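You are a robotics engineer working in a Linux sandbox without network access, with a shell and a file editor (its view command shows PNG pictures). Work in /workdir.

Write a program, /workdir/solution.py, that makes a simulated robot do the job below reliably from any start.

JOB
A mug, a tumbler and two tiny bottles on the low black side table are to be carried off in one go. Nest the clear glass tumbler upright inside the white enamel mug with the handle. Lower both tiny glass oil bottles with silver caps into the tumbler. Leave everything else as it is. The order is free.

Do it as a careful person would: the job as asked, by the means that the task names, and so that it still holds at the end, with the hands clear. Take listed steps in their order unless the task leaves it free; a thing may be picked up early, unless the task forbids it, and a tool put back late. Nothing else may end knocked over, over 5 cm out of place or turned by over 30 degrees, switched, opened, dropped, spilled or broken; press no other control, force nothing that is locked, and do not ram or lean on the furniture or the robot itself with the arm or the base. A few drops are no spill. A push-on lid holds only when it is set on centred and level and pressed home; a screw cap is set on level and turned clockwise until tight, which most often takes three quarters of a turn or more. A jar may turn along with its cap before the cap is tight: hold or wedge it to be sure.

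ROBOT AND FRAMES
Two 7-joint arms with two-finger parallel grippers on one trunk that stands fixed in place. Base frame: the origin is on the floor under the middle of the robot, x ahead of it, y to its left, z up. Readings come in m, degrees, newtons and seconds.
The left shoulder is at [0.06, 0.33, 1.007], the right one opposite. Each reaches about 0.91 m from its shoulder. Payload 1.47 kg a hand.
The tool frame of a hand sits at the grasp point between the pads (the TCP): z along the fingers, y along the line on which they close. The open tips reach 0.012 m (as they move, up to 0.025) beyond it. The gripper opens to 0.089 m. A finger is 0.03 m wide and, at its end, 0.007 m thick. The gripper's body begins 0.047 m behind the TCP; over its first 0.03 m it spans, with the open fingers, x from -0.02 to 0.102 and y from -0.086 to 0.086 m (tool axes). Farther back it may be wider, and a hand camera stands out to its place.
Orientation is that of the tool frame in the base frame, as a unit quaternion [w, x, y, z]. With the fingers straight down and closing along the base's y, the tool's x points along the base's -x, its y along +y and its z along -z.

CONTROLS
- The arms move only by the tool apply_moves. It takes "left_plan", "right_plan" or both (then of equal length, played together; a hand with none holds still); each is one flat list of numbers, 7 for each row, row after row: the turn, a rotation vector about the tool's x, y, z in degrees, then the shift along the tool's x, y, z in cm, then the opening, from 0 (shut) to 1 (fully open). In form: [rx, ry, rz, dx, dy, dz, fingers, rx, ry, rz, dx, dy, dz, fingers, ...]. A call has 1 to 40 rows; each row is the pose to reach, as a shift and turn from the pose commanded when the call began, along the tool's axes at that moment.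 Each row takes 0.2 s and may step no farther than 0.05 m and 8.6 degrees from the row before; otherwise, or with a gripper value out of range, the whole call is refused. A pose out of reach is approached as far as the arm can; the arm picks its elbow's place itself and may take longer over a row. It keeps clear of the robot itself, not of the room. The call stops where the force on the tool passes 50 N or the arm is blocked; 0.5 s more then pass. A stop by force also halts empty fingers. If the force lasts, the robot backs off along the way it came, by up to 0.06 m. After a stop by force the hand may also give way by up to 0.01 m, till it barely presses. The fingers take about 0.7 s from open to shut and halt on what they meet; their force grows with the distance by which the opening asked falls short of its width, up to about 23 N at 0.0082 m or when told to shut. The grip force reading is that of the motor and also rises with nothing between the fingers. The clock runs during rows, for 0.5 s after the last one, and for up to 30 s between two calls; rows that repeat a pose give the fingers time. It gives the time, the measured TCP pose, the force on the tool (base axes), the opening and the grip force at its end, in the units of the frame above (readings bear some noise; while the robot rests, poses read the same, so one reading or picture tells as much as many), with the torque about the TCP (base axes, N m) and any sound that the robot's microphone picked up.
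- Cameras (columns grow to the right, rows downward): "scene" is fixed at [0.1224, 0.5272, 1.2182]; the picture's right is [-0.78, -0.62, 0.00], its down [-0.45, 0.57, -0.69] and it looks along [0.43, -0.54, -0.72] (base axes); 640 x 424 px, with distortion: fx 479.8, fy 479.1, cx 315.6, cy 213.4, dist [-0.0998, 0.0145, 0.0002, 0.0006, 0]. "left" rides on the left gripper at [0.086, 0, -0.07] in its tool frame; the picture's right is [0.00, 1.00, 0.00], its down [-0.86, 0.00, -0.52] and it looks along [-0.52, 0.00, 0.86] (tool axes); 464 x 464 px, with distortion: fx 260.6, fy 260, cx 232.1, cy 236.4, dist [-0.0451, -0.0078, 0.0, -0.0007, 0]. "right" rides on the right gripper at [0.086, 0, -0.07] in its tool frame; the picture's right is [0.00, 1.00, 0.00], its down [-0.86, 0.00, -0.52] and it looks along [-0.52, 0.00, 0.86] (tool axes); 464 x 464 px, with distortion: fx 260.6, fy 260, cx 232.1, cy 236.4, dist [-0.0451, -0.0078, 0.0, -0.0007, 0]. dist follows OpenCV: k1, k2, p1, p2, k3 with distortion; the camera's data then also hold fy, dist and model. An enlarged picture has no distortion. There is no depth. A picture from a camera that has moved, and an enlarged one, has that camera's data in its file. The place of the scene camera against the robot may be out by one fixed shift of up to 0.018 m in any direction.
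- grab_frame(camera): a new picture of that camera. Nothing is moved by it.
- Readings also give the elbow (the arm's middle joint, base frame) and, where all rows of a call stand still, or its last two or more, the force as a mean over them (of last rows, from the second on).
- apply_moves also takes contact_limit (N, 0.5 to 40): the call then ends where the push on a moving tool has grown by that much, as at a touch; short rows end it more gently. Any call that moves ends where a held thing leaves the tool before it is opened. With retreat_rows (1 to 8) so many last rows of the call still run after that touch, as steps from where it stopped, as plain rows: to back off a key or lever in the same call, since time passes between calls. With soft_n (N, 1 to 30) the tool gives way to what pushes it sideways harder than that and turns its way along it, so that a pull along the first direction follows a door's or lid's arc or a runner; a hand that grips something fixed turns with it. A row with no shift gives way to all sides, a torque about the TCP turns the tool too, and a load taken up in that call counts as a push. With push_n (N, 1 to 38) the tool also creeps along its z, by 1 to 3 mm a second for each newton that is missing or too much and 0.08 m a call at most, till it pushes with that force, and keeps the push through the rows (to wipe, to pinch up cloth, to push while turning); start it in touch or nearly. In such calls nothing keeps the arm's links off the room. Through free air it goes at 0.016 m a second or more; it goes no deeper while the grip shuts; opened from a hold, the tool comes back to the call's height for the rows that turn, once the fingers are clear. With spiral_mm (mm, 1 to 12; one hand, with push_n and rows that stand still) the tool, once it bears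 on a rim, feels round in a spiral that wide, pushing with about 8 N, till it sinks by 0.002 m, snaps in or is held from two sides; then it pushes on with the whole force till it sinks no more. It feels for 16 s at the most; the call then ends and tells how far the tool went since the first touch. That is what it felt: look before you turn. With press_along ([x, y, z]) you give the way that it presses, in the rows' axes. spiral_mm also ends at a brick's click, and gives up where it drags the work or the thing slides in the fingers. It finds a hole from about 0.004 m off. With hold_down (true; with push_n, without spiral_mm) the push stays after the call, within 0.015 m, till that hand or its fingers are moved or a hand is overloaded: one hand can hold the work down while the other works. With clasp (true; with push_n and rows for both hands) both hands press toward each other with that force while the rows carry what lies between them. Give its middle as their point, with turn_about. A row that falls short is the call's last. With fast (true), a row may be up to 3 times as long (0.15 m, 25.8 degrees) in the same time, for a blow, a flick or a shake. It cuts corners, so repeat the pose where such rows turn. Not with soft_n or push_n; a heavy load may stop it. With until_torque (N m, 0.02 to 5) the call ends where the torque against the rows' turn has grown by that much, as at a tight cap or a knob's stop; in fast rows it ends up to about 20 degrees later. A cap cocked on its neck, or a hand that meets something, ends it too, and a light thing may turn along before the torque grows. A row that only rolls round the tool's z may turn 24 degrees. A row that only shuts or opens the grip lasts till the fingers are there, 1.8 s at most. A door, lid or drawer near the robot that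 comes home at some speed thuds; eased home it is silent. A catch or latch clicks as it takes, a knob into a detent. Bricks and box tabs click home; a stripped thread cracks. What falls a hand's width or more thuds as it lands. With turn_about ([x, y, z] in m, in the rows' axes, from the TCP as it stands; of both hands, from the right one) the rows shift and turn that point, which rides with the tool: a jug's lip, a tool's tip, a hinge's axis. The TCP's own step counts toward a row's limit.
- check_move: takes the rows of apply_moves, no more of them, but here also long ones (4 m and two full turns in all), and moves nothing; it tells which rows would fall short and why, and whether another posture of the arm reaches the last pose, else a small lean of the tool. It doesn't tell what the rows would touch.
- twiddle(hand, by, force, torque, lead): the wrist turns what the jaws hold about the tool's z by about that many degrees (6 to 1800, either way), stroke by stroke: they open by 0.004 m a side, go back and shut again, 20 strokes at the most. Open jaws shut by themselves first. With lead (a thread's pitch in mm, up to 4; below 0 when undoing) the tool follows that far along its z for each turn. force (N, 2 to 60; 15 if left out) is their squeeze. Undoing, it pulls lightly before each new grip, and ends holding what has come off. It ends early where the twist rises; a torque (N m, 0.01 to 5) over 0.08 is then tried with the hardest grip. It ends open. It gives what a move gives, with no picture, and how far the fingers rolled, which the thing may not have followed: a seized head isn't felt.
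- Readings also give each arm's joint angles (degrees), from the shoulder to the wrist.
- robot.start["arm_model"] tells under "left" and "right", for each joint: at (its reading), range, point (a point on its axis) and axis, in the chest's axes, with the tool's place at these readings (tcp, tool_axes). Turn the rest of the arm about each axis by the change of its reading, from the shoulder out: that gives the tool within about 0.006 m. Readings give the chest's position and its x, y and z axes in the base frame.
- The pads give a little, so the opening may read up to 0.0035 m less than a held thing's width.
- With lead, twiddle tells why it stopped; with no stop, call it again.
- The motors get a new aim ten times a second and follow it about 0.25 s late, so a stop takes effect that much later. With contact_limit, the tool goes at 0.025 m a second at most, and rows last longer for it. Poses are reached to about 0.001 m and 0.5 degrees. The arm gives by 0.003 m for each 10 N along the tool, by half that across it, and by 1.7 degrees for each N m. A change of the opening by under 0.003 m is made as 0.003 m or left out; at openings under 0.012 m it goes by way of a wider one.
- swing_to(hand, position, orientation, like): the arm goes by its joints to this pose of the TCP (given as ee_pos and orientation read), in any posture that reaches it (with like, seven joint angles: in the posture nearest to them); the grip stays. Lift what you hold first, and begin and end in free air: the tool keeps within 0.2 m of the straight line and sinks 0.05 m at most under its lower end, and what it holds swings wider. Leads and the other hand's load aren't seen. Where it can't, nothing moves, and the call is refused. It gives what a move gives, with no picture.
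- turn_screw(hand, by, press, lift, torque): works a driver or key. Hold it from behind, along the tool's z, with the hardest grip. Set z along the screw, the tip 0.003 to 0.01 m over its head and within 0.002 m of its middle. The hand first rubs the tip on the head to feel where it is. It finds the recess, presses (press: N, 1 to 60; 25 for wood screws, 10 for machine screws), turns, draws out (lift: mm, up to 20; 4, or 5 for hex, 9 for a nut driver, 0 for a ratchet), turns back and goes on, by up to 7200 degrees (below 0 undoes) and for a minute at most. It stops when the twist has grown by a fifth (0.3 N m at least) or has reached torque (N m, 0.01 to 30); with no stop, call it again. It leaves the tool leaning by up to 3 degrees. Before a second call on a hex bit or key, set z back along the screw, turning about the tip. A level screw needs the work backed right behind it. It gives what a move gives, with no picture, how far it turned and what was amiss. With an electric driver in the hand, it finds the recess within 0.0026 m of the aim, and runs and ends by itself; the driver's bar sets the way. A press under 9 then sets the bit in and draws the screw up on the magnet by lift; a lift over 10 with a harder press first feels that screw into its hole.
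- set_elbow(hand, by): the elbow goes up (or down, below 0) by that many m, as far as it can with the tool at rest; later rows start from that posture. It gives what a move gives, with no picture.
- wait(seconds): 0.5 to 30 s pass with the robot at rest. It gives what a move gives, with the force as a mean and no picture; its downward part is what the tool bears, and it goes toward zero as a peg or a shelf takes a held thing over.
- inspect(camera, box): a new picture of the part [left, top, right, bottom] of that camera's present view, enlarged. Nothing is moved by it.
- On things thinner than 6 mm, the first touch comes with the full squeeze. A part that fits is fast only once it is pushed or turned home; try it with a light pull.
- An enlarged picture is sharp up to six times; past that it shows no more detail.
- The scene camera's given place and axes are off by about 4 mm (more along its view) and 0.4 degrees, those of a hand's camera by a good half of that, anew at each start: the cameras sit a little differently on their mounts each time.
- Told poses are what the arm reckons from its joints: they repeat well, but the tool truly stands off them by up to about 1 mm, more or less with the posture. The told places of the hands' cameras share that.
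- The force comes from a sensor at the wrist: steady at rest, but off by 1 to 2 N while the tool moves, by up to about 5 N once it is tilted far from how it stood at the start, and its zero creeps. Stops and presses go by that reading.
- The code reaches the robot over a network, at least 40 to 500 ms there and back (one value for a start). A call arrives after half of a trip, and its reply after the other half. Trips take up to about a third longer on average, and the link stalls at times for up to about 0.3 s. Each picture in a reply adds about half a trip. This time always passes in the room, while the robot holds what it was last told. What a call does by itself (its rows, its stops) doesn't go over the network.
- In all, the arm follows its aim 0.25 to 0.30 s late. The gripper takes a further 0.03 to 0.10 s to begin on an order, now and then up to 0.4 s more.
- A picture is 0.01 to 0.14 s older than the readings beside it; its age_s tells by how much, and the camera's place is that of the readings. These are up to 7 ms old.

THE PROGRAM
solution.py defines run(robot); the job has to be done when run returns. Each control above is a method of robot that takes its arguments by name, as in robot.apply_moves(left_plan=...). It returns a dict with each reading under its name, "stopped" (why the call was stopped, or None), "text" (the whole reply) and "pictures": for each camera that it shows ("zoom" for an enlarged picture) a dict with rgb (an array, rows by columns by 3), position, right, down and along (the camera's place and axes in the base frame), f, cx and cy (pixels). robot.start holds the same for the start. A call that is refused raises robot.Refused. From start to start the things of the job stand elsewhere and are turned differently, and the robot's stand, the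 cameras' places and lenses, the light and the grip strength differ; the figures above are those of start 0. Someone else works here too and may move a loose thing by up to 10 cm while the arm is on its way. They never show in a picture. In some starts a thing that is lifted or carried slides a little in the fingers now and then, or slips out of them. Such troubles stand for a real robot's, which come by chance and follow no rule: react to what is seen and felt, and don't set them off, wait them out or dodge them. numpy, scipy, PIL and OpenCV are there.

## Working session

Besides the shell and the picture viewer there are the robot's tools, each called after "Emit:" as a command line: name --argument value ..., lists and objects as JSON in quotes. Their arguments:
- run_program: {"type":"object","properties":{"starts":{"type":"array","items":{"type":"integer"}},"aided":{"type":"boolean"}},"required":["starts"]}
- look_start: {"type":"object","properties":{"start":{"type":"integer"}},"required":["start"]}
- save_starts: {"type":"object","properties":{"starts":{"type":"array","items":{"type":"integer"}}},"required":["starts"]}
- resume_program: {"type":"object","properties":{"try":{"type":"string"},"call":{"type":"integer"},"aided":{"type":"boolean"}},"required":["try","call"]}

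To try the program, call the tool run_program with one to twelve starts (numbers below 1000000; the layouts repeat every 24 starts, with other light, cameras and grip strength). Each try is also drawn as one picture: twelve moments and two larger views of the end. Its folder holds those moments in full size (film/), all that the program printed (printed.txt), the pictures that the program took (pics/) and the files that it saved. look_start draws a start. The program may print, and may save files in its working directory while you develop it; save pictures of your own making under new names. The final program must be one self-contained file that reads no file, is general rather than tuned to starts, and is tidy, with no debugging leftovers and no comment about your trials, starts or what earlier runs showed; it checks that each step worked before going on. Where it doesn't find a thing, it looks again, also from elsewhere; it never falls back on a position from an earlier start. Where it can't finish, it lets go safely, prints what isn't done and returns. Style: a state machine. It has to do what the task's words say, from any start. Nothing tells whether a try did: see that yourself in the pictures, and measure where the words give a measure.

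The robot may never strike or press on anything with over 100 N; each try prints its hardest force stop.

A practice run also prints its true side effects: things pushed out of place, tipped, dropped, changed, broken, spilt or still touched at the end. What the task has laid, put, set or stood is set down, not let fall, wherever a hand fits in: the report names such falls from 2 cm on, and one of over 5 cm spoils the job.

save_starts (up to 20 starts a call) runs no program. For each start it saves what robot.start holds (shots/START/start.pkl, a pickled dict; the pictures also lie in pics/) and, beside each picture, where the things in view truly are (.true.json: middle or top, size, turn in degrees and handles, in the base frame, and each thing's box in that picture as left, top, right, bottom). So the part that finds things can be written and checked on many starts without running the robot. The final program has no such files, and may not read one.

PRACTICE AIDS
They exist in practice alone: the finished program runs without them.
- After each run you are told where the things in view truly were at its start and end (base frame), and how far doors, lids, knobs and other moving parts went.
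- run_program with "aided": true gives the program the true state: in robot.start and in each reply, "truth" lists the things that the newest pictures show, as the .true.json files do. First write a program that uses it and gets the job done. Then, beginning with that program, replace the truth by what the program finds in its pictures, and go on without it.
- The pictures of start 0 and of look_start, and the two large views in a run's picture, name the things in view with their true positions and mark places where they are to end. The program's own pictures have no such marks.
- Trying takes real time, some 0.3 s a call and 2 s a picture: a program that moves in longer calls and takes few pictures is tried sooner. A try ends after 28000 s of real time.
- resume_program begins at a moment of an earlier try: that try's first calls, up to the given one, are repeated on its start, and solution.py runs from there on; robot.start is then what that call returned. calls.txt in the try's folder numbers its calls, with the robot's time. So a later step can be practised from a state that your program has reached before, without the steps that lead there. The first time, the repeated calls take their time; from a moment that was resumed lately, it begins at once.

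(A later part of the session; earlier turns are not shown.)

Emit:
run_program --starts '[240,241,243,245,246,248,249,250,254,258]'

```text
start 240: the program ran to its end; ended at 524 s after 392 calls; force stops 0; side effects: none; picture: runs/024_start240/film.png
truly, at the start (base frame, m): tumbler middle [0.535, 0.117, 0.496], turned 36.0 degrees; enamel mug middle [0.456, 0.293, 0.49], turned 135.0 degrees; small oil bottle middle [0.682, -0.117, 0.461], turned -135.0 degrees; small oil bottle middle [0.665, -0.078, 0.47], turned -135.0 degrees; mixer channel one fader middle [0.711, -0.241, 0.786], slid to 0.045 (shut 0.0, open 0.06); floor lamp middle [0.276, 0.474, 0.904], turned -45.0 degrees; mixer channel two fader middle [0.731, -0.26, 0.786], slid to 0.045 (shut 0.0, open 0.06); mixer channel one pan knob middle [0.759, -0.193, 0.81], turned to -0.0 degrees (shut -135.0, open 135.0); mixer channel three fader middle [0.72, -0.31, 0.773], slid to -0.0 (shut 0.0, open 0.06); mixer channel one bass knob middle [0.782, -0.17, 0.82], turned to -0.0 degrees (shut -135.0, open 135.0); mixer channel two pan knob middle [0.778, -0.213, 0.81], turned to -0.0 degrees (shut -135.0, open 135.0); mixer channel two bass knob middle [0.801, -0.189, 0.82], turned to -0.0 degrees (shut -135.0, open 135.0); mixer channel one mid knob middle [0.805, -0.147, 0.83], turned to -0.0 degrees (shut -135.0, open 135.0); mixer channel four fader middle [0.739, -0.329, 0.773], slid to -0.0 (shut 0.0, open 0.06); mixer channel three pan knob middle [0.798, -0.232, 0.81], turned to -0.0 degrees (shut -135.0, open 135.0); wire head massager middle [0.726, -0.04, 0.585], turned -135.0 degrees
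truly, at the end (base frame, m): tumbler middle [0.466, 0.282, 0.518], turned 37.0 degrees; enamel mug middle [0.455, 0.292, 0.49], turned 140.0 degrees; small oil bottle middle [0.484, 0.276, 0.496], turned -105.0 degrees; small oil bottle middle [0.449, 0.288, 0.504], turned -30.0 degrees; floor lamp middle [0.276, 0.474, 0.904], turned -45.0 degrees; oil bottle cap middle [0.448, 0.288, 0.529], turned -30.0 degrees
truly, parts that move: mixer channel one fader slides from 0 (shut) to 60 (open) mm: 45 at the start, 45 to 45 on the way, 45 at the end; mixer channel two fader slides from 0 (shut) to 60 (open) mm: 45 at the start, 45 to 45 on the way, 45 at the end; mixer channel one pan knob turns from -135 (shut) to 135 (open) degrees: -0 at the start, -0 to -0 on the way, -0 at the end; mixer channel three fader slides from 0 (shut) to 60 (open) mm: -0 at the start, -0 to -0 on the way, -0 at the end; mixer channel one bass knob turns from -135 (shut) to 135 (open) degrees: -0 at the start, -0 to -0 on the way, -0 at the end; mixer channel two pan knob turns from -135 (shut) to 135 (open) degrees: -0 at the start, -0 to -0 on the way, -0 at the end; mixer channel two bass knob turns from -135 (shut) to 135 (open) degrees: -0 at the start, -0 to -0 on the way, -0 at the end; mixer channel one mid knob turns from -135 (shut) to 135 (open) degrees: -0 at the start, -0 to -0 on the way, -0 at the end
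grip: the short bottle slipped out of the fingers
The tumbler is nested in the mug and both bottles are in the tumbler.

start 241: the program ran to its end; ended at 348 s after 215 calls; force stops 0; side effects: none; picture: runs/024_start241/film.png
truly, at the start (base frame, m): tumbler middle [0.397, 0.197, 0.496], turned 56.0 degrees; enamel mug middle [0.421, 0.47, 0.49], turned 135.0 degrees; small oil bottle middle [0.647, 0.06, 0.461], turned -135.0 degrees; small oil bottle middle [0.629, 0.099, 0.47], turned -135.0 degrees; mixer channel one fader middle [0.676, -0.064, 0.786], slid to 0.045 (shut 0.0, open 0.06); mixer channel one mute key middle [0.705, -0.035, 0.793], slid to -0.0 (shut 0.0, open 0.002); mixer channel two fader middle [0.695, -0.083, 0.786], slid to 0.045 (shut 0.0, open 0.06); mixer channel one pan knob middle [0.723, -0.016, 0.81], turned to -0.0 degrees (shut -135.0, open 135.0); mixer channel two mute key middle [0.724, -0.054, 0.793], slid to -0.0 (shut 0.0, open 0.002); mixer channel three fader middle [0.684, -0.133, 0.773], slid to -0.0 (shut 0.0, open 0.06); mixer channel one bass knob middle [0.747, 0.007, 0.82], turned to -0.0 degrees (shut -135.0, open 135.0); wire head massager middle [0.691, 0.137, 0.585], turned -135.0 degrees; mixer channel two pan knob middle [0.743, -0.036, 0.81], turned to -0.0 degrees (shut -135.0, open 135.0); hand cream tube middle [0.507, 0.158, 0.553], turned -75.0 degrees; mixer channel three mute key middle [0.744, -0.074, 0.793], slid to -0.0 (shut 0.0, open 0.002); mixer channel four fader middle [0.704, -0.152, 0.773], slid to -0.0 (shut 0.0, open 0.06)
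truly, at the end (base frame, m): tumbler middle [0.433, 0.46, 0.518], turned 56.0 degrees; enamel mug middle [0.423, 0.471, 0.49], turned 133.0 degrees; small oil bottle middle [0.446, 0.473, 0.495], turned -92.0 degrees; small oil bottle middle [0.422, 0.447, 0.504], turned -105.0 degrees; floor lamp middle [0.24, 0.651, 0.904], turned -45.0 degrees; oil bottle cap middle [0.422, 0.447, 0.529], turned -105.0 degrees
truly, parts that move: mixer channel one fader slides from 0 (shut) to 60 (open) mm: 45 at the start, 45 to 45 on the way, 45 at the end; mixer channel one mute key slides from 0 (shut) to 2 (open) mm: -0 at the start, -0 to -0 on the way, -0 at the end; mixer channel two fader slides from 0 (shut) to 60 (open) mm: 45 at the start, 45 to 45 on the way, 45 at the end; mixer channel one pan knob turns from -135 (shut) to 135 (open) degrees: -0 at the start, -0 to -0 on the way, -0 at the end; mixer channel two mute key slides from 0 (shut) to 2 (open) mm: -0 at the start, -0 to -0 on the way, -0 at the end; mixer channel three fader slides from 0 (shut) to 60 (open) mm: -0 at the start, -0 to -0 on the way, -0 at the end; mixer channel one bass knob turns from -135 (shut) to 135 (open) degrees: -0 at the start, -0 to -0 on the way, -0 at the end; mixer channel two pan knob turns from -135 (shut) to 135 (open) degrees: -0 at the start, -0 to -0 on the way, -0 at the end
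The tumbler is nested in the mug and both bottles are in the tumbler.

start 243: the program ran to its end; ended at 414 s after 236 calls; force stops 0; side effects: none; picture: runs/024_start243/film.png
truly, at the start (base frame, m): tumbler middle [0.42, 0.013, 0.496], turned -56.0 degrees; enamel mug middle [0.527, 0.223, 0.49], turned 135.0 degrees; small oil bottle middle [0.753, -0.187, 0.461], turned -135.0 degrees; small oil bottle middle [0.735, -0.148, 0.47], turned -135.0 degrees; phone handset middle [0.764, 0.108, 0.586], turned -47.0 degrees; floor lamp middle [0.346, 0.403, 0.904], turned -45.0 degrees; bag of cashews middle [0.705, 0.243, 0.503]; drive case lid middle [0.71, 0.244, 0.485], turned to -0.0 degrees (shut 0.0, open 110.0); desk phone messages key middle [0.833, 0.073, 0.584], slid to -0.0 (shut 0.0, open 0.002); handset cord middle [0.653, 0.125, 0.462]; drive case middle [0.711, 0.244, 0.464], turned -42.0 degrees; desk phone one key middle [0.813, 0.054, 0.553], slid to -0.0 (shut 0.0, open 0.002); desk phone speaker key middle [0.854, 0.051, 0.584], slid to -0.0 (shut 0.0, open 0.002); desk phone four key middle [0.803, 0.044, 0.537], slid to -0.0 (shut 0.0, open 0.002); desk phone middle [0.827, 0.067, 0.556], turned -47.0 degrees; phone line middle [0.674, 0.377, 0.446]
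truly, at the end (base frame, m): tumbler middle [0.537, 0.213, 0.535], turned -62.0 degrees; enamel mug middle [0.527, 0.224, 0.49], turned 134.0 degrees; small oil bottle middle [0.551, 0.205, 0.512], turned -141.0 degrees; small oil bottle middle [0.521, 0.224, 0.521], turned -60.0 degrees; floor lamp middle [0.346, 0.403, 0.904], turned -45.0 degrees
truly, parts that move: drive case lid turns from 0 (shut) to 110 (open) degrees: -0 at the start, -0 to -0 on the way, -0 at the end; desk phone messages key slides from 0 (shut) to 2 (open) mm: -0 at the start, -0 to -0 on the way, -0 at the end; desk phone one key slides from 0 (shut) to 2 (open) mm: -0 at the start, -0 to -0 on the way, -0 at the end; desk phone speaker key slides from 0 (shut) to 2 (open) mm: -0 at the start, -0 to -0 on the way, -0 at the end; desk phone four key slides from 0 (shut) to 2 (open) mm: -0 at the start, -0 to -0 on the way, -0 at the end; mixer channel one pan knob turns from -135 (shut) to 135 (open) degrees: -0 at the start, -0 to -0 on the way, -0 at the end; mixer channel one bass knob turns from -135 (shut) to 135 (open) degrees: -0 at the start, -0 to -0 on the way, -0 at the end; mixer channel one mid knob turns from -135 (shut) to 135 (open) degrees: -0 at the start, -0 to -0 on the way, -0 at the end
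The tumbler is nested in the mug and both bottles are in the tumbler.

start 245: the program ran to its end; ended at 460 s after 319 calls; force stops 0; side effects: none; picture: runs/024_start245/film.png
truly, at the start (base frame, m): tumbler middle [0.486, 0.156, 0.496], turned -80.0 degrees; enamel mug middle [0.421, 0.329, 0.49], turned 135.0 degrees; small oil bottle middle [0.647, -0.081, 0.461], turned -135.0 degrees; small oil bottle middle [0.629, -0.042, 0.47], turned -135.0 degrees; mixer channel one mute key middle [0.705, -0.176, 0.793], slid to -0.0 (shut 0.0, open 0.002); mixer channel one pan knob middle [0.723, -0.158, 0.81], turned to -0.0 degrees (shut -135.0, open 135.0); mixer channel one fader middle [0.676, -0.205, 0.786], slid to 0.045 (shut 0.0, open 0.06); mixer channel one bass knob middle [0.747, -0.134, 0.82], turned to -0.0 degrees (shut -135.0, open 135.0); mixer channel two mute key middle [0.724, -0.196, 0.793], slid to -0.0 (shut 0.0, open 0.002); mixer channel two pan knob middle [0.743, -0.177, 0.81], turned to -0.0 degrees (shut -135.0, open 135.0); mixer channel two fader middle [0.695, -0.224, 0.786], slid to 0.045 (shut 0.0, open 0.06); mixer channel two bass knob middle [0.766, -0.154, 0.82], turned to -0.0 degrees (shut -135.0, open 135.0); mixer channel one mid knob middle [0.77, -0.111, 0.83], turned to -0.0 degrees (shut -135.0, open 135.0); mixer channel three mute key middle [0.744, -0.215, 0.793], slid to -0.0 (shut 0.0, open 0.002); mixer channel three pan knob middle [0.762, -0.197, 0.81], turned to -0.0 degrees (shut -135.0, open 135.0); mixer channel two mid knob middle [0.789, -0.13, 0.83], turned to -0.0 degrees (shut -135.0, open 135.0)
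truly, at the end (base frame, m): tumbler middle [0.427, 0.315, 0.518], turned -44.0 degrees; enamel mug middle [0.417, 0.325, 0.49], turned 136.0 degrees; small oil bottle middle [0.421, 0.299, 0.495], turned -107.0 degrees; small oil bottle middle [0.434, 0.329, 0.504], turned -121.0 degrees; floor lamp middle [0.24, 0.509, 0.904], turned -45.0 degrees; oil bottle cap middle [0.434, 0.329, 0.529], turned -121.0 degrees; wall calendar middle [0.698, 0.41, 1.22], its own corners [[0.501, 0.609, 0.777], [0.897, 0.213, 0.777], [0.896, 0.212, 1.662], [0.5, 0.608, 1.662]], 3% lying open; oil bottle cap middle [0.421, 0.299, 0.509], turned -107.0 degrees; mixer channel three fader middle [0.684, -0.274, 0.773], slid to -0.0 (shut 0.0, open 0.06)
truly, parts that move: mixer channel one mute key slides from 0 (shut) to 2 (open) mm: -0 at the start, -0 to -0 on the way, -0 at the end; mixer channel one pan knob turns from -135 (shut) to 135 (open) degrees: -0 at the start, -0 to -0 on the way, -0 at the end; mixer channel one fader slides from 0 (shut) to 60 (open) mm: 45 at the start, 45 to 45 on the way, 45 at the end; mixer channel one bass knob turns from -135 (shut) to 135 (open) degrees: -0 at the start, -0 to -0 on the way, -0 at the end; mixer channel two mute key slides from 0 (shut) to 2 (open) mm: -0 at the start, -0 to -0 on the way, -0 at the end; mixer channel two pan knob turns from -135 (shut) to 135 (open) degrees: -0 at the start, -0 to -0 on the way, -0 at the end; mixer channel two fader slides from 0 (shut) to 60 (open) mm: 45 at the start, 45 to 45 on the way, 45 at the end; mixer channel two bass knob turns from -135 (shut) to 135 (open) degrees: -0 at the start, -0 to -0 on the way, -0 at the end
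The tumbler is nested in the mug and both bottles are in the tumbler.

start 246: the program ran to its end; ended at 393 s after 271 calls; force stops 0; side effects: none; picture: runs/024_start246/film.png
truly, at the start (base frame, m): tumbler middle [0.323, 0.255, 0.496], turned 117.0 degrees; enamel mug middle [0.385, 0.506, 0.49], turned 135.0 degrees; small oil bottle middle [0.612, 0.096, 0.461], turned -135.0 degrees; small oil bottle middle [0.594, 0.134, 0.47], turned -135.0 degrees; mixer channel one fader middle [0.641, -0.028, 0.786], slid to 0.045 (shut 0.0, open 0.06); mixer channel one mute key middle [0.669, 0.001, 0.793], slid to -0.0 (shut 0.0, open 0.002); mixer channel one pan knob middle [0.688, 0.019, 0.81], turned to -0.0 degrees (shut -135.0, open 135.0); mixer channel two fader middle [0.66, -0.048, 0.786], slid to 0.045 (shut 0.0, open 0.06); mixer channel two mute key middle [0.689, -0.019, 0.793], slid to -0.0 (shut 0.0, open 0.002); mixer channel one bass knob middle [0.711, 0.042, 0.82], turned to -0.0 degrees (shut -135.0, open 135.0); mixer channel two pan knob middle [0.707, 0.0, 0.81], turned to -0.0 degrees (shut -135.0, open 135.0); mixer channel three mute key middle [0.708, -0.038, 0.793], slid to -0.0 (shut 0.0, open 0.002); mixer channel two bass knob middle [0.731, 0.023, 0.82], turned to -0.0 degrees (shut -135.0, open 135.0); mixer channel one mid knob middle [0.734, 0.066, 0.83], turned to -0.0 degrees (shut -135.0, open 135.0); floor lamp middle [0.205, 0.686, 0.904], turned -45.0 degrees; mixer channel two mid knob middle [0.754, 0.046, 0.83], turned to -0.0 degrees (shut -135.0, open 135.0)
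truly, at the end (base frame, m): tumbler middle [0.396, 0.496, 0.518], turned 111.0 degrees; enamel mug middle [0.386, 0.506, 0.49], turned 136.0 degrees; small oil bottle middle [0.414, 0.491, 0.495], turned 126.0 degrees; small oil bottle middle [0.379, 0.496, 0.504], turned -44.0 degrees; floor lamp middle [0.205, 0.686, 0.904], turned -45.0 degrees; phone handset middle [0.623, 0.39, 0.586], turned -47.0 degrees; hand cream tube middle [0.472, 0.194, 0.553], turned -75.0 degrees
truly, parts that move: mixer channel one fader slides from 0 (shut) to 60 (open) mm: 45 at the start, 45 to 45 on the way, 45 at the end; mixer channel one mute key slides from 0 (shut) to 2 (open) mm: -0 at the start, -0 to -0 on the way, -0 at the end; mixer channel one pan knob turns from -135 (shut) to 135 (open) degrees: -0 at the start, -0 to -0 on the way, -0 at the end; mixer channel two fader slides from 0 (shut) to 60 (open) mm: 45 at the start, 45 to 45 on the way, 45 at the end; mixer channel two mute key slides from 0 (shut) to 2 (open) mm: -0 at the start, -0 to -0 on the way, -0 at the end; mixer channel one bass knob turns from -135 (shut) to 135 (open) degrees: -0 at the start, -0 to -0 on the way, -0 at the end; mixer channel two pan knob turns from -135 (shut) to 135 (open) degrees: -0 at the start, -0 to -0 on the way, -0 at the end; mixer channel three mute key slides from 0 (shut) to 2 (open) mm: -0 at the start, -0 to -0 on the way, -0 at the end
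The tumbler is nested in the mug and both bottles are in the tumbler.

start 248: the program ran to its end; ended at 563 s after 360 calls; force stops 0; side effects: none; picture: runs/024_start248/film.png
truly, at the start (base frame, m): tumbler middle [0.53, 0.212, 0.496], turned -31.0 degrees; enamel mug middle [0.491, 0.4, 0.49], turned 135.0 degrees; small oil bottle middle [0.718, -0.011, 0.461], turned -135.0 degrees; small oil bottle middle [0.7, 0.028, 0.47], turned -135.0 degrees; mixer channel one pan knob middle [0.794, -0.087, 0.81], turned to -0.0 degrees (shut -135.0, open 135.0); mixer channel two pan knob middle [0.813, -0.106, 0.81], turned to -0.0 degrees (shut -135.0, open 135.0); mixer channel one bass knob middle [0.817, -0.064, 0.82], turned to -0.0 degrees (shut -135.0, open 135.0); mixer channel three pan knob middle [0.833, -0.126, 0.81], turned to -0.0 degrees (shut -135.0, open 135.0); mixer channel two bass knob middle [0.837, -0.083, 0.82], turned to -0.0 degrees (shut -135.0, open 135.0); mixer channel one mid knob middle [0.841, -0.04, 0.83], turned to -0.0 degrees (shut -135.0, open 135.0); mixer channel one treble knob middle [0.864, -0.017, 0.841], turned to -0.0 degrees (shut -135.0, open 135.0); wire head massager middle [0.762, 0.066, 0.585], turned -135.0 degrees; mixer channel one cue knob middle [0.887, 0.006, 0.851], turned to -135.0 degrees (shut -135.0, open 135.0); hand cream tube middle [0.578, 0.088, 0.553], turned -75.0 degrees; mixer channel one gain knob middle [0.91, 0.029, 0.861], turned to -0.0 degrees (shut -135.0, open 135.0); oil bottle cap middle [0.7, 0.028, 0.495], turned -135.0 degrees
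truly, at the end (base frame, m): tumbler middle [0.501, 0.386, 0.518], turned 5.0 degrees; enamel mug middle [0.491, 0.396, 0.49], turned 134.0 degrees; small oil bottle middle [0.519, 0.388, 0.495], turned -124.0 degrees; small oil bottle middle [0.485, 0.381, 0.504], turned -15.0 degrees; floor lamp middle [0.311, 0.58, 0.904], turned -45.0 degrees; oil bottle cap middle [0.485, 0.381, 0.529], turned -15.0 degrees
truly, parts that move: mixer channel one pan knob turns from -135 (shut) to 135 (open) degrees: -0 at the start, -0 to -0 on the way, -0 at the end; mixer channel two pan knob turns from -135 (shut) to 135 (open) degrees: -0 at the start, -0 to -0 on the way, -0 at the end; mixer channel one bass knob turns from -135 (shut) to 135 (open) degrees: -0 at the start, -0 to -0 on the way, -0 at the end; mixer channel three pan knob turns from -135 (shut) to 135 (open) degrees: -0 at the start, -0 to -0 on the way, -0 at the end; mixer channel two bass knob turns from -135 (shut) to 135 (open) degrees: -0 at the start, -0 to -0 on the way, -0 at the end; mixer channel one mid knob turns from -135 (shut) to 135 (open) degrees: -0 at the start, -0 to -0 on the way, -0 at the end; mixer channel one treble knob turns from -135 (shut) to 135 (open) degrees: -0 at the start, -0 to -0 on the way, -0 at the end; mixer channel one cue knob turns from -135 (shut) to 135 (open) degrees: -135 at the start, -135 to -135 on the way, -135 at the end
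seat: the tumbler does not go into the mug
seat: the tumbler does not go into the mug
The tumbler is nested in the mug and both bottles are in the tumbler.

start 249: the program ran to its end; ended at 384 s after 269 calls; force stops 0; side effects: none; picture: runs/024_start249/film.png
truly, at the start (base frame, m): tumbler middle [0.622, -0.016, 0.496], turned 139.0 degrees; enamel mug middle [0.491, 0.4, 0.49], turned 135.0 degrees; small oil bottle middle [0.718, -0.011, 0.461], turned -135.0 degrees; small oil bottle middle [0.7, 0.028, 0.47], turned -135.0 degrees; mixer channel one fader middle [0.747, -0.134, 0.786], slid to 0.045 (shut 0.0, open 0.06); mixer channel three fader middle [0.755, -0.204, 0.773], slid to -0.0 (shut 0.0, open 0.06); mixer channel two fader middle [0.766, -0.154, 0.786], slid to 0.045 (shut 0.0, open 0.06); mixer channel four fader middle [0.775, -0.223, 0.773], slid to -0.0 (shut 0.0, open 0.06); mixer channel one pan knob middle [0.794, -0.087, 0.81], turned to -0.0 degrees (shut -135.0, open 135.0); mixer channel five fader middle [0.794, -0.243, 0.773], slid to -0.0 (shut 0.0, open 0.06); mixer channel two pan knob middle [0.813, -0.106, 0.81], turned to -0.0 degrees (shut -135.0, open 135.0); mixer channel six fader middle [0.813, -0.262, 0.773], slid to -0.0 (shut 0.0, open 0.06); mixer channel one bass knob middle [0.817, -0.064, 0.82], turned to -0.0 degrees (shut -135.0, open 135.0); mixer channel three pan knob middle [0.833, -0.126, 0.81], turned to -0.0 degrees (shut -135.0, open 135.0); cable marker middle [0.424, 0.248, 0.452], turned -115.0 degrees; mixer channel two bass knob middle [0.837, -0.083, 0.82], turned to -0.0 degrees (shut -135.0, open 135.0)
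truly, at the end (base frame, m): tumbler middle [0.502, 0.388, 0.518], turned 162.0 degrees; enamel mug middle [0.491, 0.399, 0.49], turned 136.0 degrees; small oil bottle middle [0.516, 0.38, 0.495], turned -141.0 degrees; small oil bottle middle [0.486, 0.398, 0.504], turned -74.0 degrees; floor lamp middle [0.311, 0.58, 0.904], turned -45.0 degrees; oil bottle cap middle [0.486, 0.398, 0.529], turned -74.0 degrees
truly, parts that move: mixer channel one fader slides from 0 (shut) to 60 (open) mm: 45 at the start, 45 to 45 on the way, 45 at the end; mixer channel three fader slides from 0 (shut) to 60 (open) mm: -0 at the start, -0 to -0 on the way, -0 at the end; mixer channel two fader slides from 0 (shut) to 60 (open) mm: 45 at the start, 45 to 45 on the way, 45 at the end; mixer channel four fader slides from 0 (shut) to 60 (open) mm: -0 at the start, -0 to -0 on the way, -0 at the end; mixer channel one pan knob turns from -135 (shut) to 135 (open) degrees: -0 at the start, -0 to -0 on the way, -0 at the end; mixer channel five fader slides from 0 (shut) to 60 (open) mm: -0 at the start, -0 to -0 on the way, -0 at the end; mixer channel two pan knob turns from -135 (shut) to 135 (open) degrees: -0 at the start, -0 to -0 on the way, -0 at the end; mixer channel six fader slides from 0 (shut) to 60 (open) mm: -0 at the start, -0 to -0 on the way, -0 at the end
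The tumbler is nested in the mug and both bottles are in the tumbler.

start 250: the program ran to its end; ended at 389 s after 264 calls; force stops 0; side effects: none; picture: runs/024_start250/film.png
truly, at the start (base frame, m): tumbler middle [0.266, 0.17, 0.496], turned 121.0 degrees; enamel mug middle [0.35, 0.4, 0.49], turned 135.0 degrees; small oil bottle middle [0.576, -0.01, 0.461], turned -135.0 degrees; small oil bottle middle [0.559, 0.028, 0.47], turned -135.0 degrees; mixer channel one fader middle [0.605, -0.134, 0.786], slid to 0.045 (shut 0.0, open 0.06); mixer channel one mute key middle [0.634, -0.106, 0.793], slid to -0.0 (shut 0.0, open 0.002); mixer channel one pan knob middle [0.653, -0.087, 0.81], turned to -0.0 degrees (shut -135.0, open 135.0); mixer channel two fader middle [0.625, -0.154, 0.786], slid to 0.045 (shut 0.0, open 0.06); mixer channel two mute key middle [0.653, -0.125, 0.793], slid to -0.0 (shut 0.0, open 0.002); mixer channel one bass knob middle [0.676, -0.064, 0.82], turned to -0.0 degrees (shut -135.0, open 135.0); mixer channel two pan knob middle [0.672, -0.106, 0.81], turned to -0.0 degrees (shut -135.0, open 135.0); mixer channel three fader middle [0.614, -0.204, 0.773], slid to -0.0 (shut 0.0, open 0.06); mixer channel one mid knob middle [0.699, -0.04, 0.83], turned to -0.0 degrees (shut -135.0, open 135.0); mixer channel two bass knob middle [0.695, -0.083, 0.82], turned to -0.0 degrees (shut -135.0, open 135.0); wire head massager middle [0.62, 0.066, 0.585], turned -135.0 degrees; mixer channel one treble knob middle [0.722, -0.017, 0.841], turned to -0.0 degrees (shut -135.0, open 135.0)
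truly, at the end (base frame, m): tumbler middle [0.359, 0.388, 0.518], turned 55.0 degrees; enamel mug middle [0.349, 0.399, 0.49], turned 132.0 degrees; small oil bottle middle [0.362, 0.373, 0.495], turned -48.0 degrees; small oil bottle middle [0.36, 0.405, 0.504], turned -134.0 degrees; floor lamp middle [0.17, 0.58, 0.904], turned -45.0 degrees; wall calendar middle [0.628, 0.481, 1.22], its own corners [[0.431, 0.68, 0.777], [0.827, 0.284, 0.777], [0.826, 0.283, 1.662], [0.43, 0.679, 1.662]], 3% lying open; phone handset middle [0.587, 0.284, 0.586], turned -47.0 degrees; oil bottle cap middle [0.361, 0.405, 0.529], turned -134.0 degrees; mixer channel three fader middle [0.614, -0.204, 0.773], slid to -0.0 (shut 0.0, open 0.06); oil bottle cap middle [0.362, 0.373, 0.51], turned -48.0 degrees
truly, parts that move: mixer channel one fader slides from 0 (shut) to 60 (open) mm: 45 at the start, 45 to 45 on the way, 45 at the end; mixer channel one mute key slides from 0 (shut) to 2 (open) mm: -0 at the start, -0 to -0 on the way, -0 at the end; mixer channel one pan knob turns from -135 (shut) to 135 (open) degrees: -0 at the start, -0 to -0 on the way, -0 at the end; mixer channel two fader slides from 0 (shut) to 60 (open) mm: 45 at the start, 45 to 45 on the way, 45 at the end; mixer channel two mute key slides from 0 (shut) to 2 (open) mm: -0 at the start, -0 to -0 on the way, -0 at the end; mixer channel one bass knob turns from -135 (shut) to 135 (open) degrees: -0 at the start, -0 to -0 on the way, -0 at the end; mixer channel two pan knob turns from -135 (shut) to 135 (open) degrees: -0 at the start, -0 to -0 on the way, -0 at the end; mixer channel three fader slides from 0 (shut) to 60 (open) mm: -0 at the start, -0 to -0 on the way, -0 at the end
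The tumbler is nested in the mug and both bottles are in the tumbler.

start 254: the program ran to its end; ended at 436 s after 245 calls; force stops 0; side effects: none; picture: runs/024_start254/film.png
truly, at the start (base frame, m): tumbler middle [0.566, 0.018, 0.496], turned 164.0 degrees; enamel mug middle [0.527, 0.223, 0.49], turned 135.0 degrees; small oil bottle middle [0.753, -0.187, 0.461], turned -135.0 degrees; small oil bottle middle [0.735, -0.148, 0.47], turned -135.0 degrees; mixer channel one fader middle [0.782, -0.311, 0.786], slid to 0.045 (shut 0.0, open 0.06); mixer channel one mute key middle [0.811, -0.282, 0.793], slid to -0.0 (shut 0.0, open 0.002); mixer channel two fader middle [0.801, -0.331, 0.786], slid to 0.045 (shut 0.0, open 0.06); mixer channel one pan knob middle [0.829, -0.264, 0.81], turned to -0.0 degrees (shut -135.0, open 135.0); floor lamp middle [0.346, 0.403, 0.904], turned -45.0 degrees; mixer channel two mute key middle [0.83, -0.302, 0.793], slid to -0.0 (shut 0.0, open 0.002); mixer channel three fader middle [0.791, -0.38, 0.773], slid to -0.0 (shut 0.0, open 0.06); mixer channel one bass knob middle [0.853, -0.24, 0.82], turned to -0.0 degrees (shut -135.0, open 135.0); mixer channel two pan knob middle [0.849, -0.283, 0.81], turned to -0.0 degrees (shut -135.0, open 135.0); hand cream tube middle [0.613, -0.089, 0.553], turned -75.0 degrees; wire head massager middle [0.797, -0.111, 0.585], turned -135.0 degrees; mixer channel three mute key middle [0.85, -0.321, 0.793], slid to -0.0 (shut 0.0, open 0.002)
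truly, at the end (base frame, m): tumbler middle [0.538, 0.21, 0.518], turned 161.0 degrees; enamel mug middle [0.527, 0.22, 0.49], turned 136.0 degrees; small oil bottle middle [0.551, 0.201, 0.495], turned -31.0 degrees; small oil bottle middle [0.521, 0.221, 0.504], turned -69.0 degrees; floor lamp middle [0.346, 0.403, 0.904], turned -45.0 degrees
truly, parts that move: mixer channel one fader slides from 0 (shut) to 60 (open) mm: 45 at the start, 45 to 45 on the way, 45 at the end; mixer channel one mute key slides from 0 (shut) to 2 (open) mm: -0 at the start, -0 to -0 on the way, -0 at the end; mixer channel two fader slides from 0 (shut) to 60 (open) mm: 45 at the start, 45 to 45 on the way, 45 at the end; mixer channel one pan knob turns from -135 (shut) to 135 (open) degrees: -0 at the start, -0 to -0 on the way, -0 at the end; mixer channel two mute key slides from 0 (shut) to 2 (open) mm: -0 at the start, -0 to -0 on the way, -0 at the end; mixer channel three fader slides from 0 (shut) to 60 (open) mm: -0 at the start, -0 to -0 on the way, -0 at the end; mixer channel one bass knob turns from -135 (shut) to 135 (open) degrees: -0 at the start, -0 to -0 on the way, -0 at the end; mixer channel two pan knob turns from -135 (shut) to 135 (open) degrees: -0 at the start, -0 to -0 on the way, -0 at the end
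grip: the tumbler slipped out of the fingers
The tumbler is nested in the mug and both bottles are in the tumbler.

start 258: the program ran to its end; ended at 387 s after 228 calls; force stops 0; side effects: none; picture: runs/024_start258/film.png
truly, at the start (base frame, m): tumbler middle [0.323, 0.11, 0.496], turned 44.0 degrees; enamel mug middle [0.385, 0.364, 0.49], turned 135.0 degrees; small oil bottle middle [0.612, -0.046, 0.461], turned -135.0 degrees; small oil bottle middle [0.594, -0.007, 0.47], turned -135.0 degrees; mixer channel one fader middle [0.641, -0.17, 0.786], slid to 0.045 (shut 0.0, open 0.06); mixer channel one mute key middle [0.669, -0.141, 0.793], slid to -0.0 (shut 0.0, open 0.002); mixer channel two fader middle [0.66, -0.189, 0.786], slid to 0.045 (shut 0.0, open 0.06); mixer channel one pan knob middle [0.688, -0.122, 0.81], turned to -0.0 degrees (shut -135.0, open 135.0); mixer channel two mute key middle [0.689, -0.16, 0.793], slid to -0.0 (shut 0.0, open 0.002); mixer channel three fader middle [0.649, -0.239, 0.773], slid to -0.0 (shut 0.0, open 0.06); mixer channel two pan knob middle [0.707, -0.142, 0.81], turned to -0.0 degrees (shut -135.0, open 135.0); mixer channel one bass knob middle [0.711, -0.099, 0.82], turned to -0.0 degrees (shut -135.0, open 135.0); mixer channel three mute key middle [0.708, -0.18, 0.793], slid to -0.0 (shut 0.0, open 0.002); mixer channel four fader middle [0.669, -0.258, 0.773], slid to -0.0 (shut 0.0, open 0.06); mixer channel two bass knob middle [0.731, -0.118, 0.82], turned to -0.0 degrees (shut -135.0, open 135.0); mixer channel three pan knob middle [0.727, -0.161, 0.81], turned to -0.0 degrees (shut -135.0, open 135.0)
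truly, at the end (base frame, m): tumbler middle [0.396, 0.353, 0.518], turned 57.0 degrees; enamel mug middle [0.386, 0.363, 0.49], turned 134.0 degrees; small oil bottle middle [0.396, 0.336, 0.495], turned -70.0 degrees; small oil bottle middle [0.396, 0.369, 0.504], turned -121.0 degrees; floor lamp middle [0.205, 0.545, 0.904], turned -45.0 degrees; wall calendar middle [0.663, 0.446, 1.22], its own corners [[0.466, 0.645, 0.777], [0.862, 0.249, 0.777], [0.861, 0.248, 1.662], [0.465, 0.643, 1.662]], 3% lying open; oil bottle cap middle [0.396, 0.369, 0.529], turned -121.0 degrees; oil bottle cap middle [0.396, 0.336, 0.509], turned -70.0 degrees; phone handset middle [0.623, 0.249, 0.586], turned -47.0 degrees
truly, parts that move: mixer channel one fader slides from 0 (shut) to 60 (open) mm: 45 at the start, 45 to 45 on the way, 45 at the end; mixer channel one mute key slides from 0 (shut) to 2 (open) mm: -0 at the start, -0 to -0 on the way, -0 at the end; mixer channel two fader slides from 0 (shut) to 60 (open) mm: 45 at the start, 45 to 45 on the way, 45 at the end; mixer channel one pan knob turns from -135 (shut) to 135 (open) degrees: -0 at the start, -0 to -0 on the way, -0 at the end; mixer channel two mute key slides from 0 (shut) to 2 (open) mm: -0 at the start, -0 to -0 on the way, -0 at the end; mixer channel three fader slides from 0 (shut) to 60 (open) mm: -0 at the start, -0 to -0 on the way, -0 at the end; mixer channel two pan knob turns from -135 (shut) to 135 (open) degrees: -0 at the start, -0 to -0 on the way, -0 at the end; mixer channel one bass knob turns from -135 (shut) to 135 (open) degrees: -0 at the start, -0 to -0 on the way, -0 at the end
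The tumbler is nested in the mug and both bottles are in the tumbler.
```

```bash
cd /workdir/runs; cp ../solution.py ../dev/solution_024.py; ls 024_start243 024_start243/pics | head -60; sed -n 1,90p 024_start243/calls.txt | cut -c1-220
```

```text
024_start243:
calls.txt
film
film.png
pics
printed.txt
solution.py

024_start243/pics:
000_left.json
000_left.png
000_right.json
000_right.png
000_scene.json
000_scene.png
002_left.json
002_left.png
005_left.json
005_left.png
007_right.json
007_right.png
010_right.json
010_right.png
015_right.json
015_right.png
019_right.json
019_right.png
022_right.json
022_right.png
028_left.json
028_left.png
032_left.json
032_left.png
035_left.json
035_left.png
040_zoom.json
040_zoom.png
052_zoom.json
052_zoom.png
133_zoom.json
133_zoom.png
134_zoom.json
134_zoom.png
141_zoom.json
141_zoom.png
169_zoom.json
169_zoom.png
178_zoom.json
178_zoom.png
189_zoom.json
189_zoom.png
190_zoom.json
190_zoom.png
207_zoom.json
207_zoom.png
208_zoom.json
208_zoom.png
210_zoom.json
210_zoom.png
217_zoom.json
1 2.4 s apply_moves
2 2.8 s grab_frame
3 7.2 s swing_to
4 7.8 s grab_frame
5 10.1 s apply_moves
6 10.5 s grab_frame
7 14.9 s swing_to
8 15.2 s grab_frame
9 18.6 s swing_to
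10 21.0 s swing_to
11 23.4 s swing_to
12 23.8 s grab_frame
13 26.1 s swing_to
14 28.3 s swing_to
15 28.7 s grab_frame
16 32.4 s swing_to
17 32.7 s grab_frame
18 36.0 s swing_to
19 38.3 s swing_to
20 40.6 s swing_to
21 42.9 s swing_to
22 43.3 s grab_frame
23 45.7 s swing_to
24 48.0 s swing_to
25 48.4 s grab_frame
26 52.2 s swing_to
27 52.6 s grab_frame
28 59.3 s swing_to
29 61.3 s swing_to
30 63.0 s apply_moves
31 63.4 s inspect
32 64.8 s apply_moves
33 65.9 s apply_moves
34 68.4 s apply_moves
35 69.5 s apply_moves
36 71.6 s apply_moves
37 74.1 s apply_moves
38 78.8 s apply_moves
39 79.9 s apply_moves
40 80.3 s inspect
41 81.7 s apply_moves
42 83.2 s apply_moves
43 86.5 s apply_moves
44 87.6 s apply_moves
45 88.8 s apply_moves
46 89.9 s apply_moves
47 91.4 s apply_moves
48 92.9 s apply_moves
49 94.5 s apply_moves
50 96.0 s apply_moves
51 97.5 s apply_moves
52 99.1 s apply_moves
53 100.6 s apply_moves
54 102.1 s apply_moves
55 103.7 s apply_moves
56 105.2 s apply_moves
57 106.7 s apply_moves
58 108.2 s apply_moves
59 109.8 s apply_moves
60 111.3 s apply_moves
61 112.4 s apply_moves
62 113.9 s apply_moves
63 115.3 s apply_moves
64 116.8 s apply_moves
65 118.3 s apply_moves
66 119.8 s apply_moves
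67 121.4 s apply_moves
68 122.6 s apply_moves
69 124.2 s apply_moves
70 125.3 s apply_moves
71 126.5 s apply_moves
72 127.7 s apply_moves
73 129.2 s apply_moves
74 130.7 s apply_moves
75 132.2 s apply_moves
76 133.8 s apply_moves
77 134.9 s apply_moves
78 136.4 s apply_moves
79 137.7 s apply_moves
80 139.3 s apply_moves
81 140.8 s apply_moves
82 142.3 s apply_moves
83 143.9 s apply_moves
84 145.4 s apply_moves
85 146.9 s apply_moves
86 148.4 s apply_moves
87 150.0 s apply_moves
88 151.5 s apply_moves
89 153.0 s apply_moves
90 154.5 s apply_moves
```

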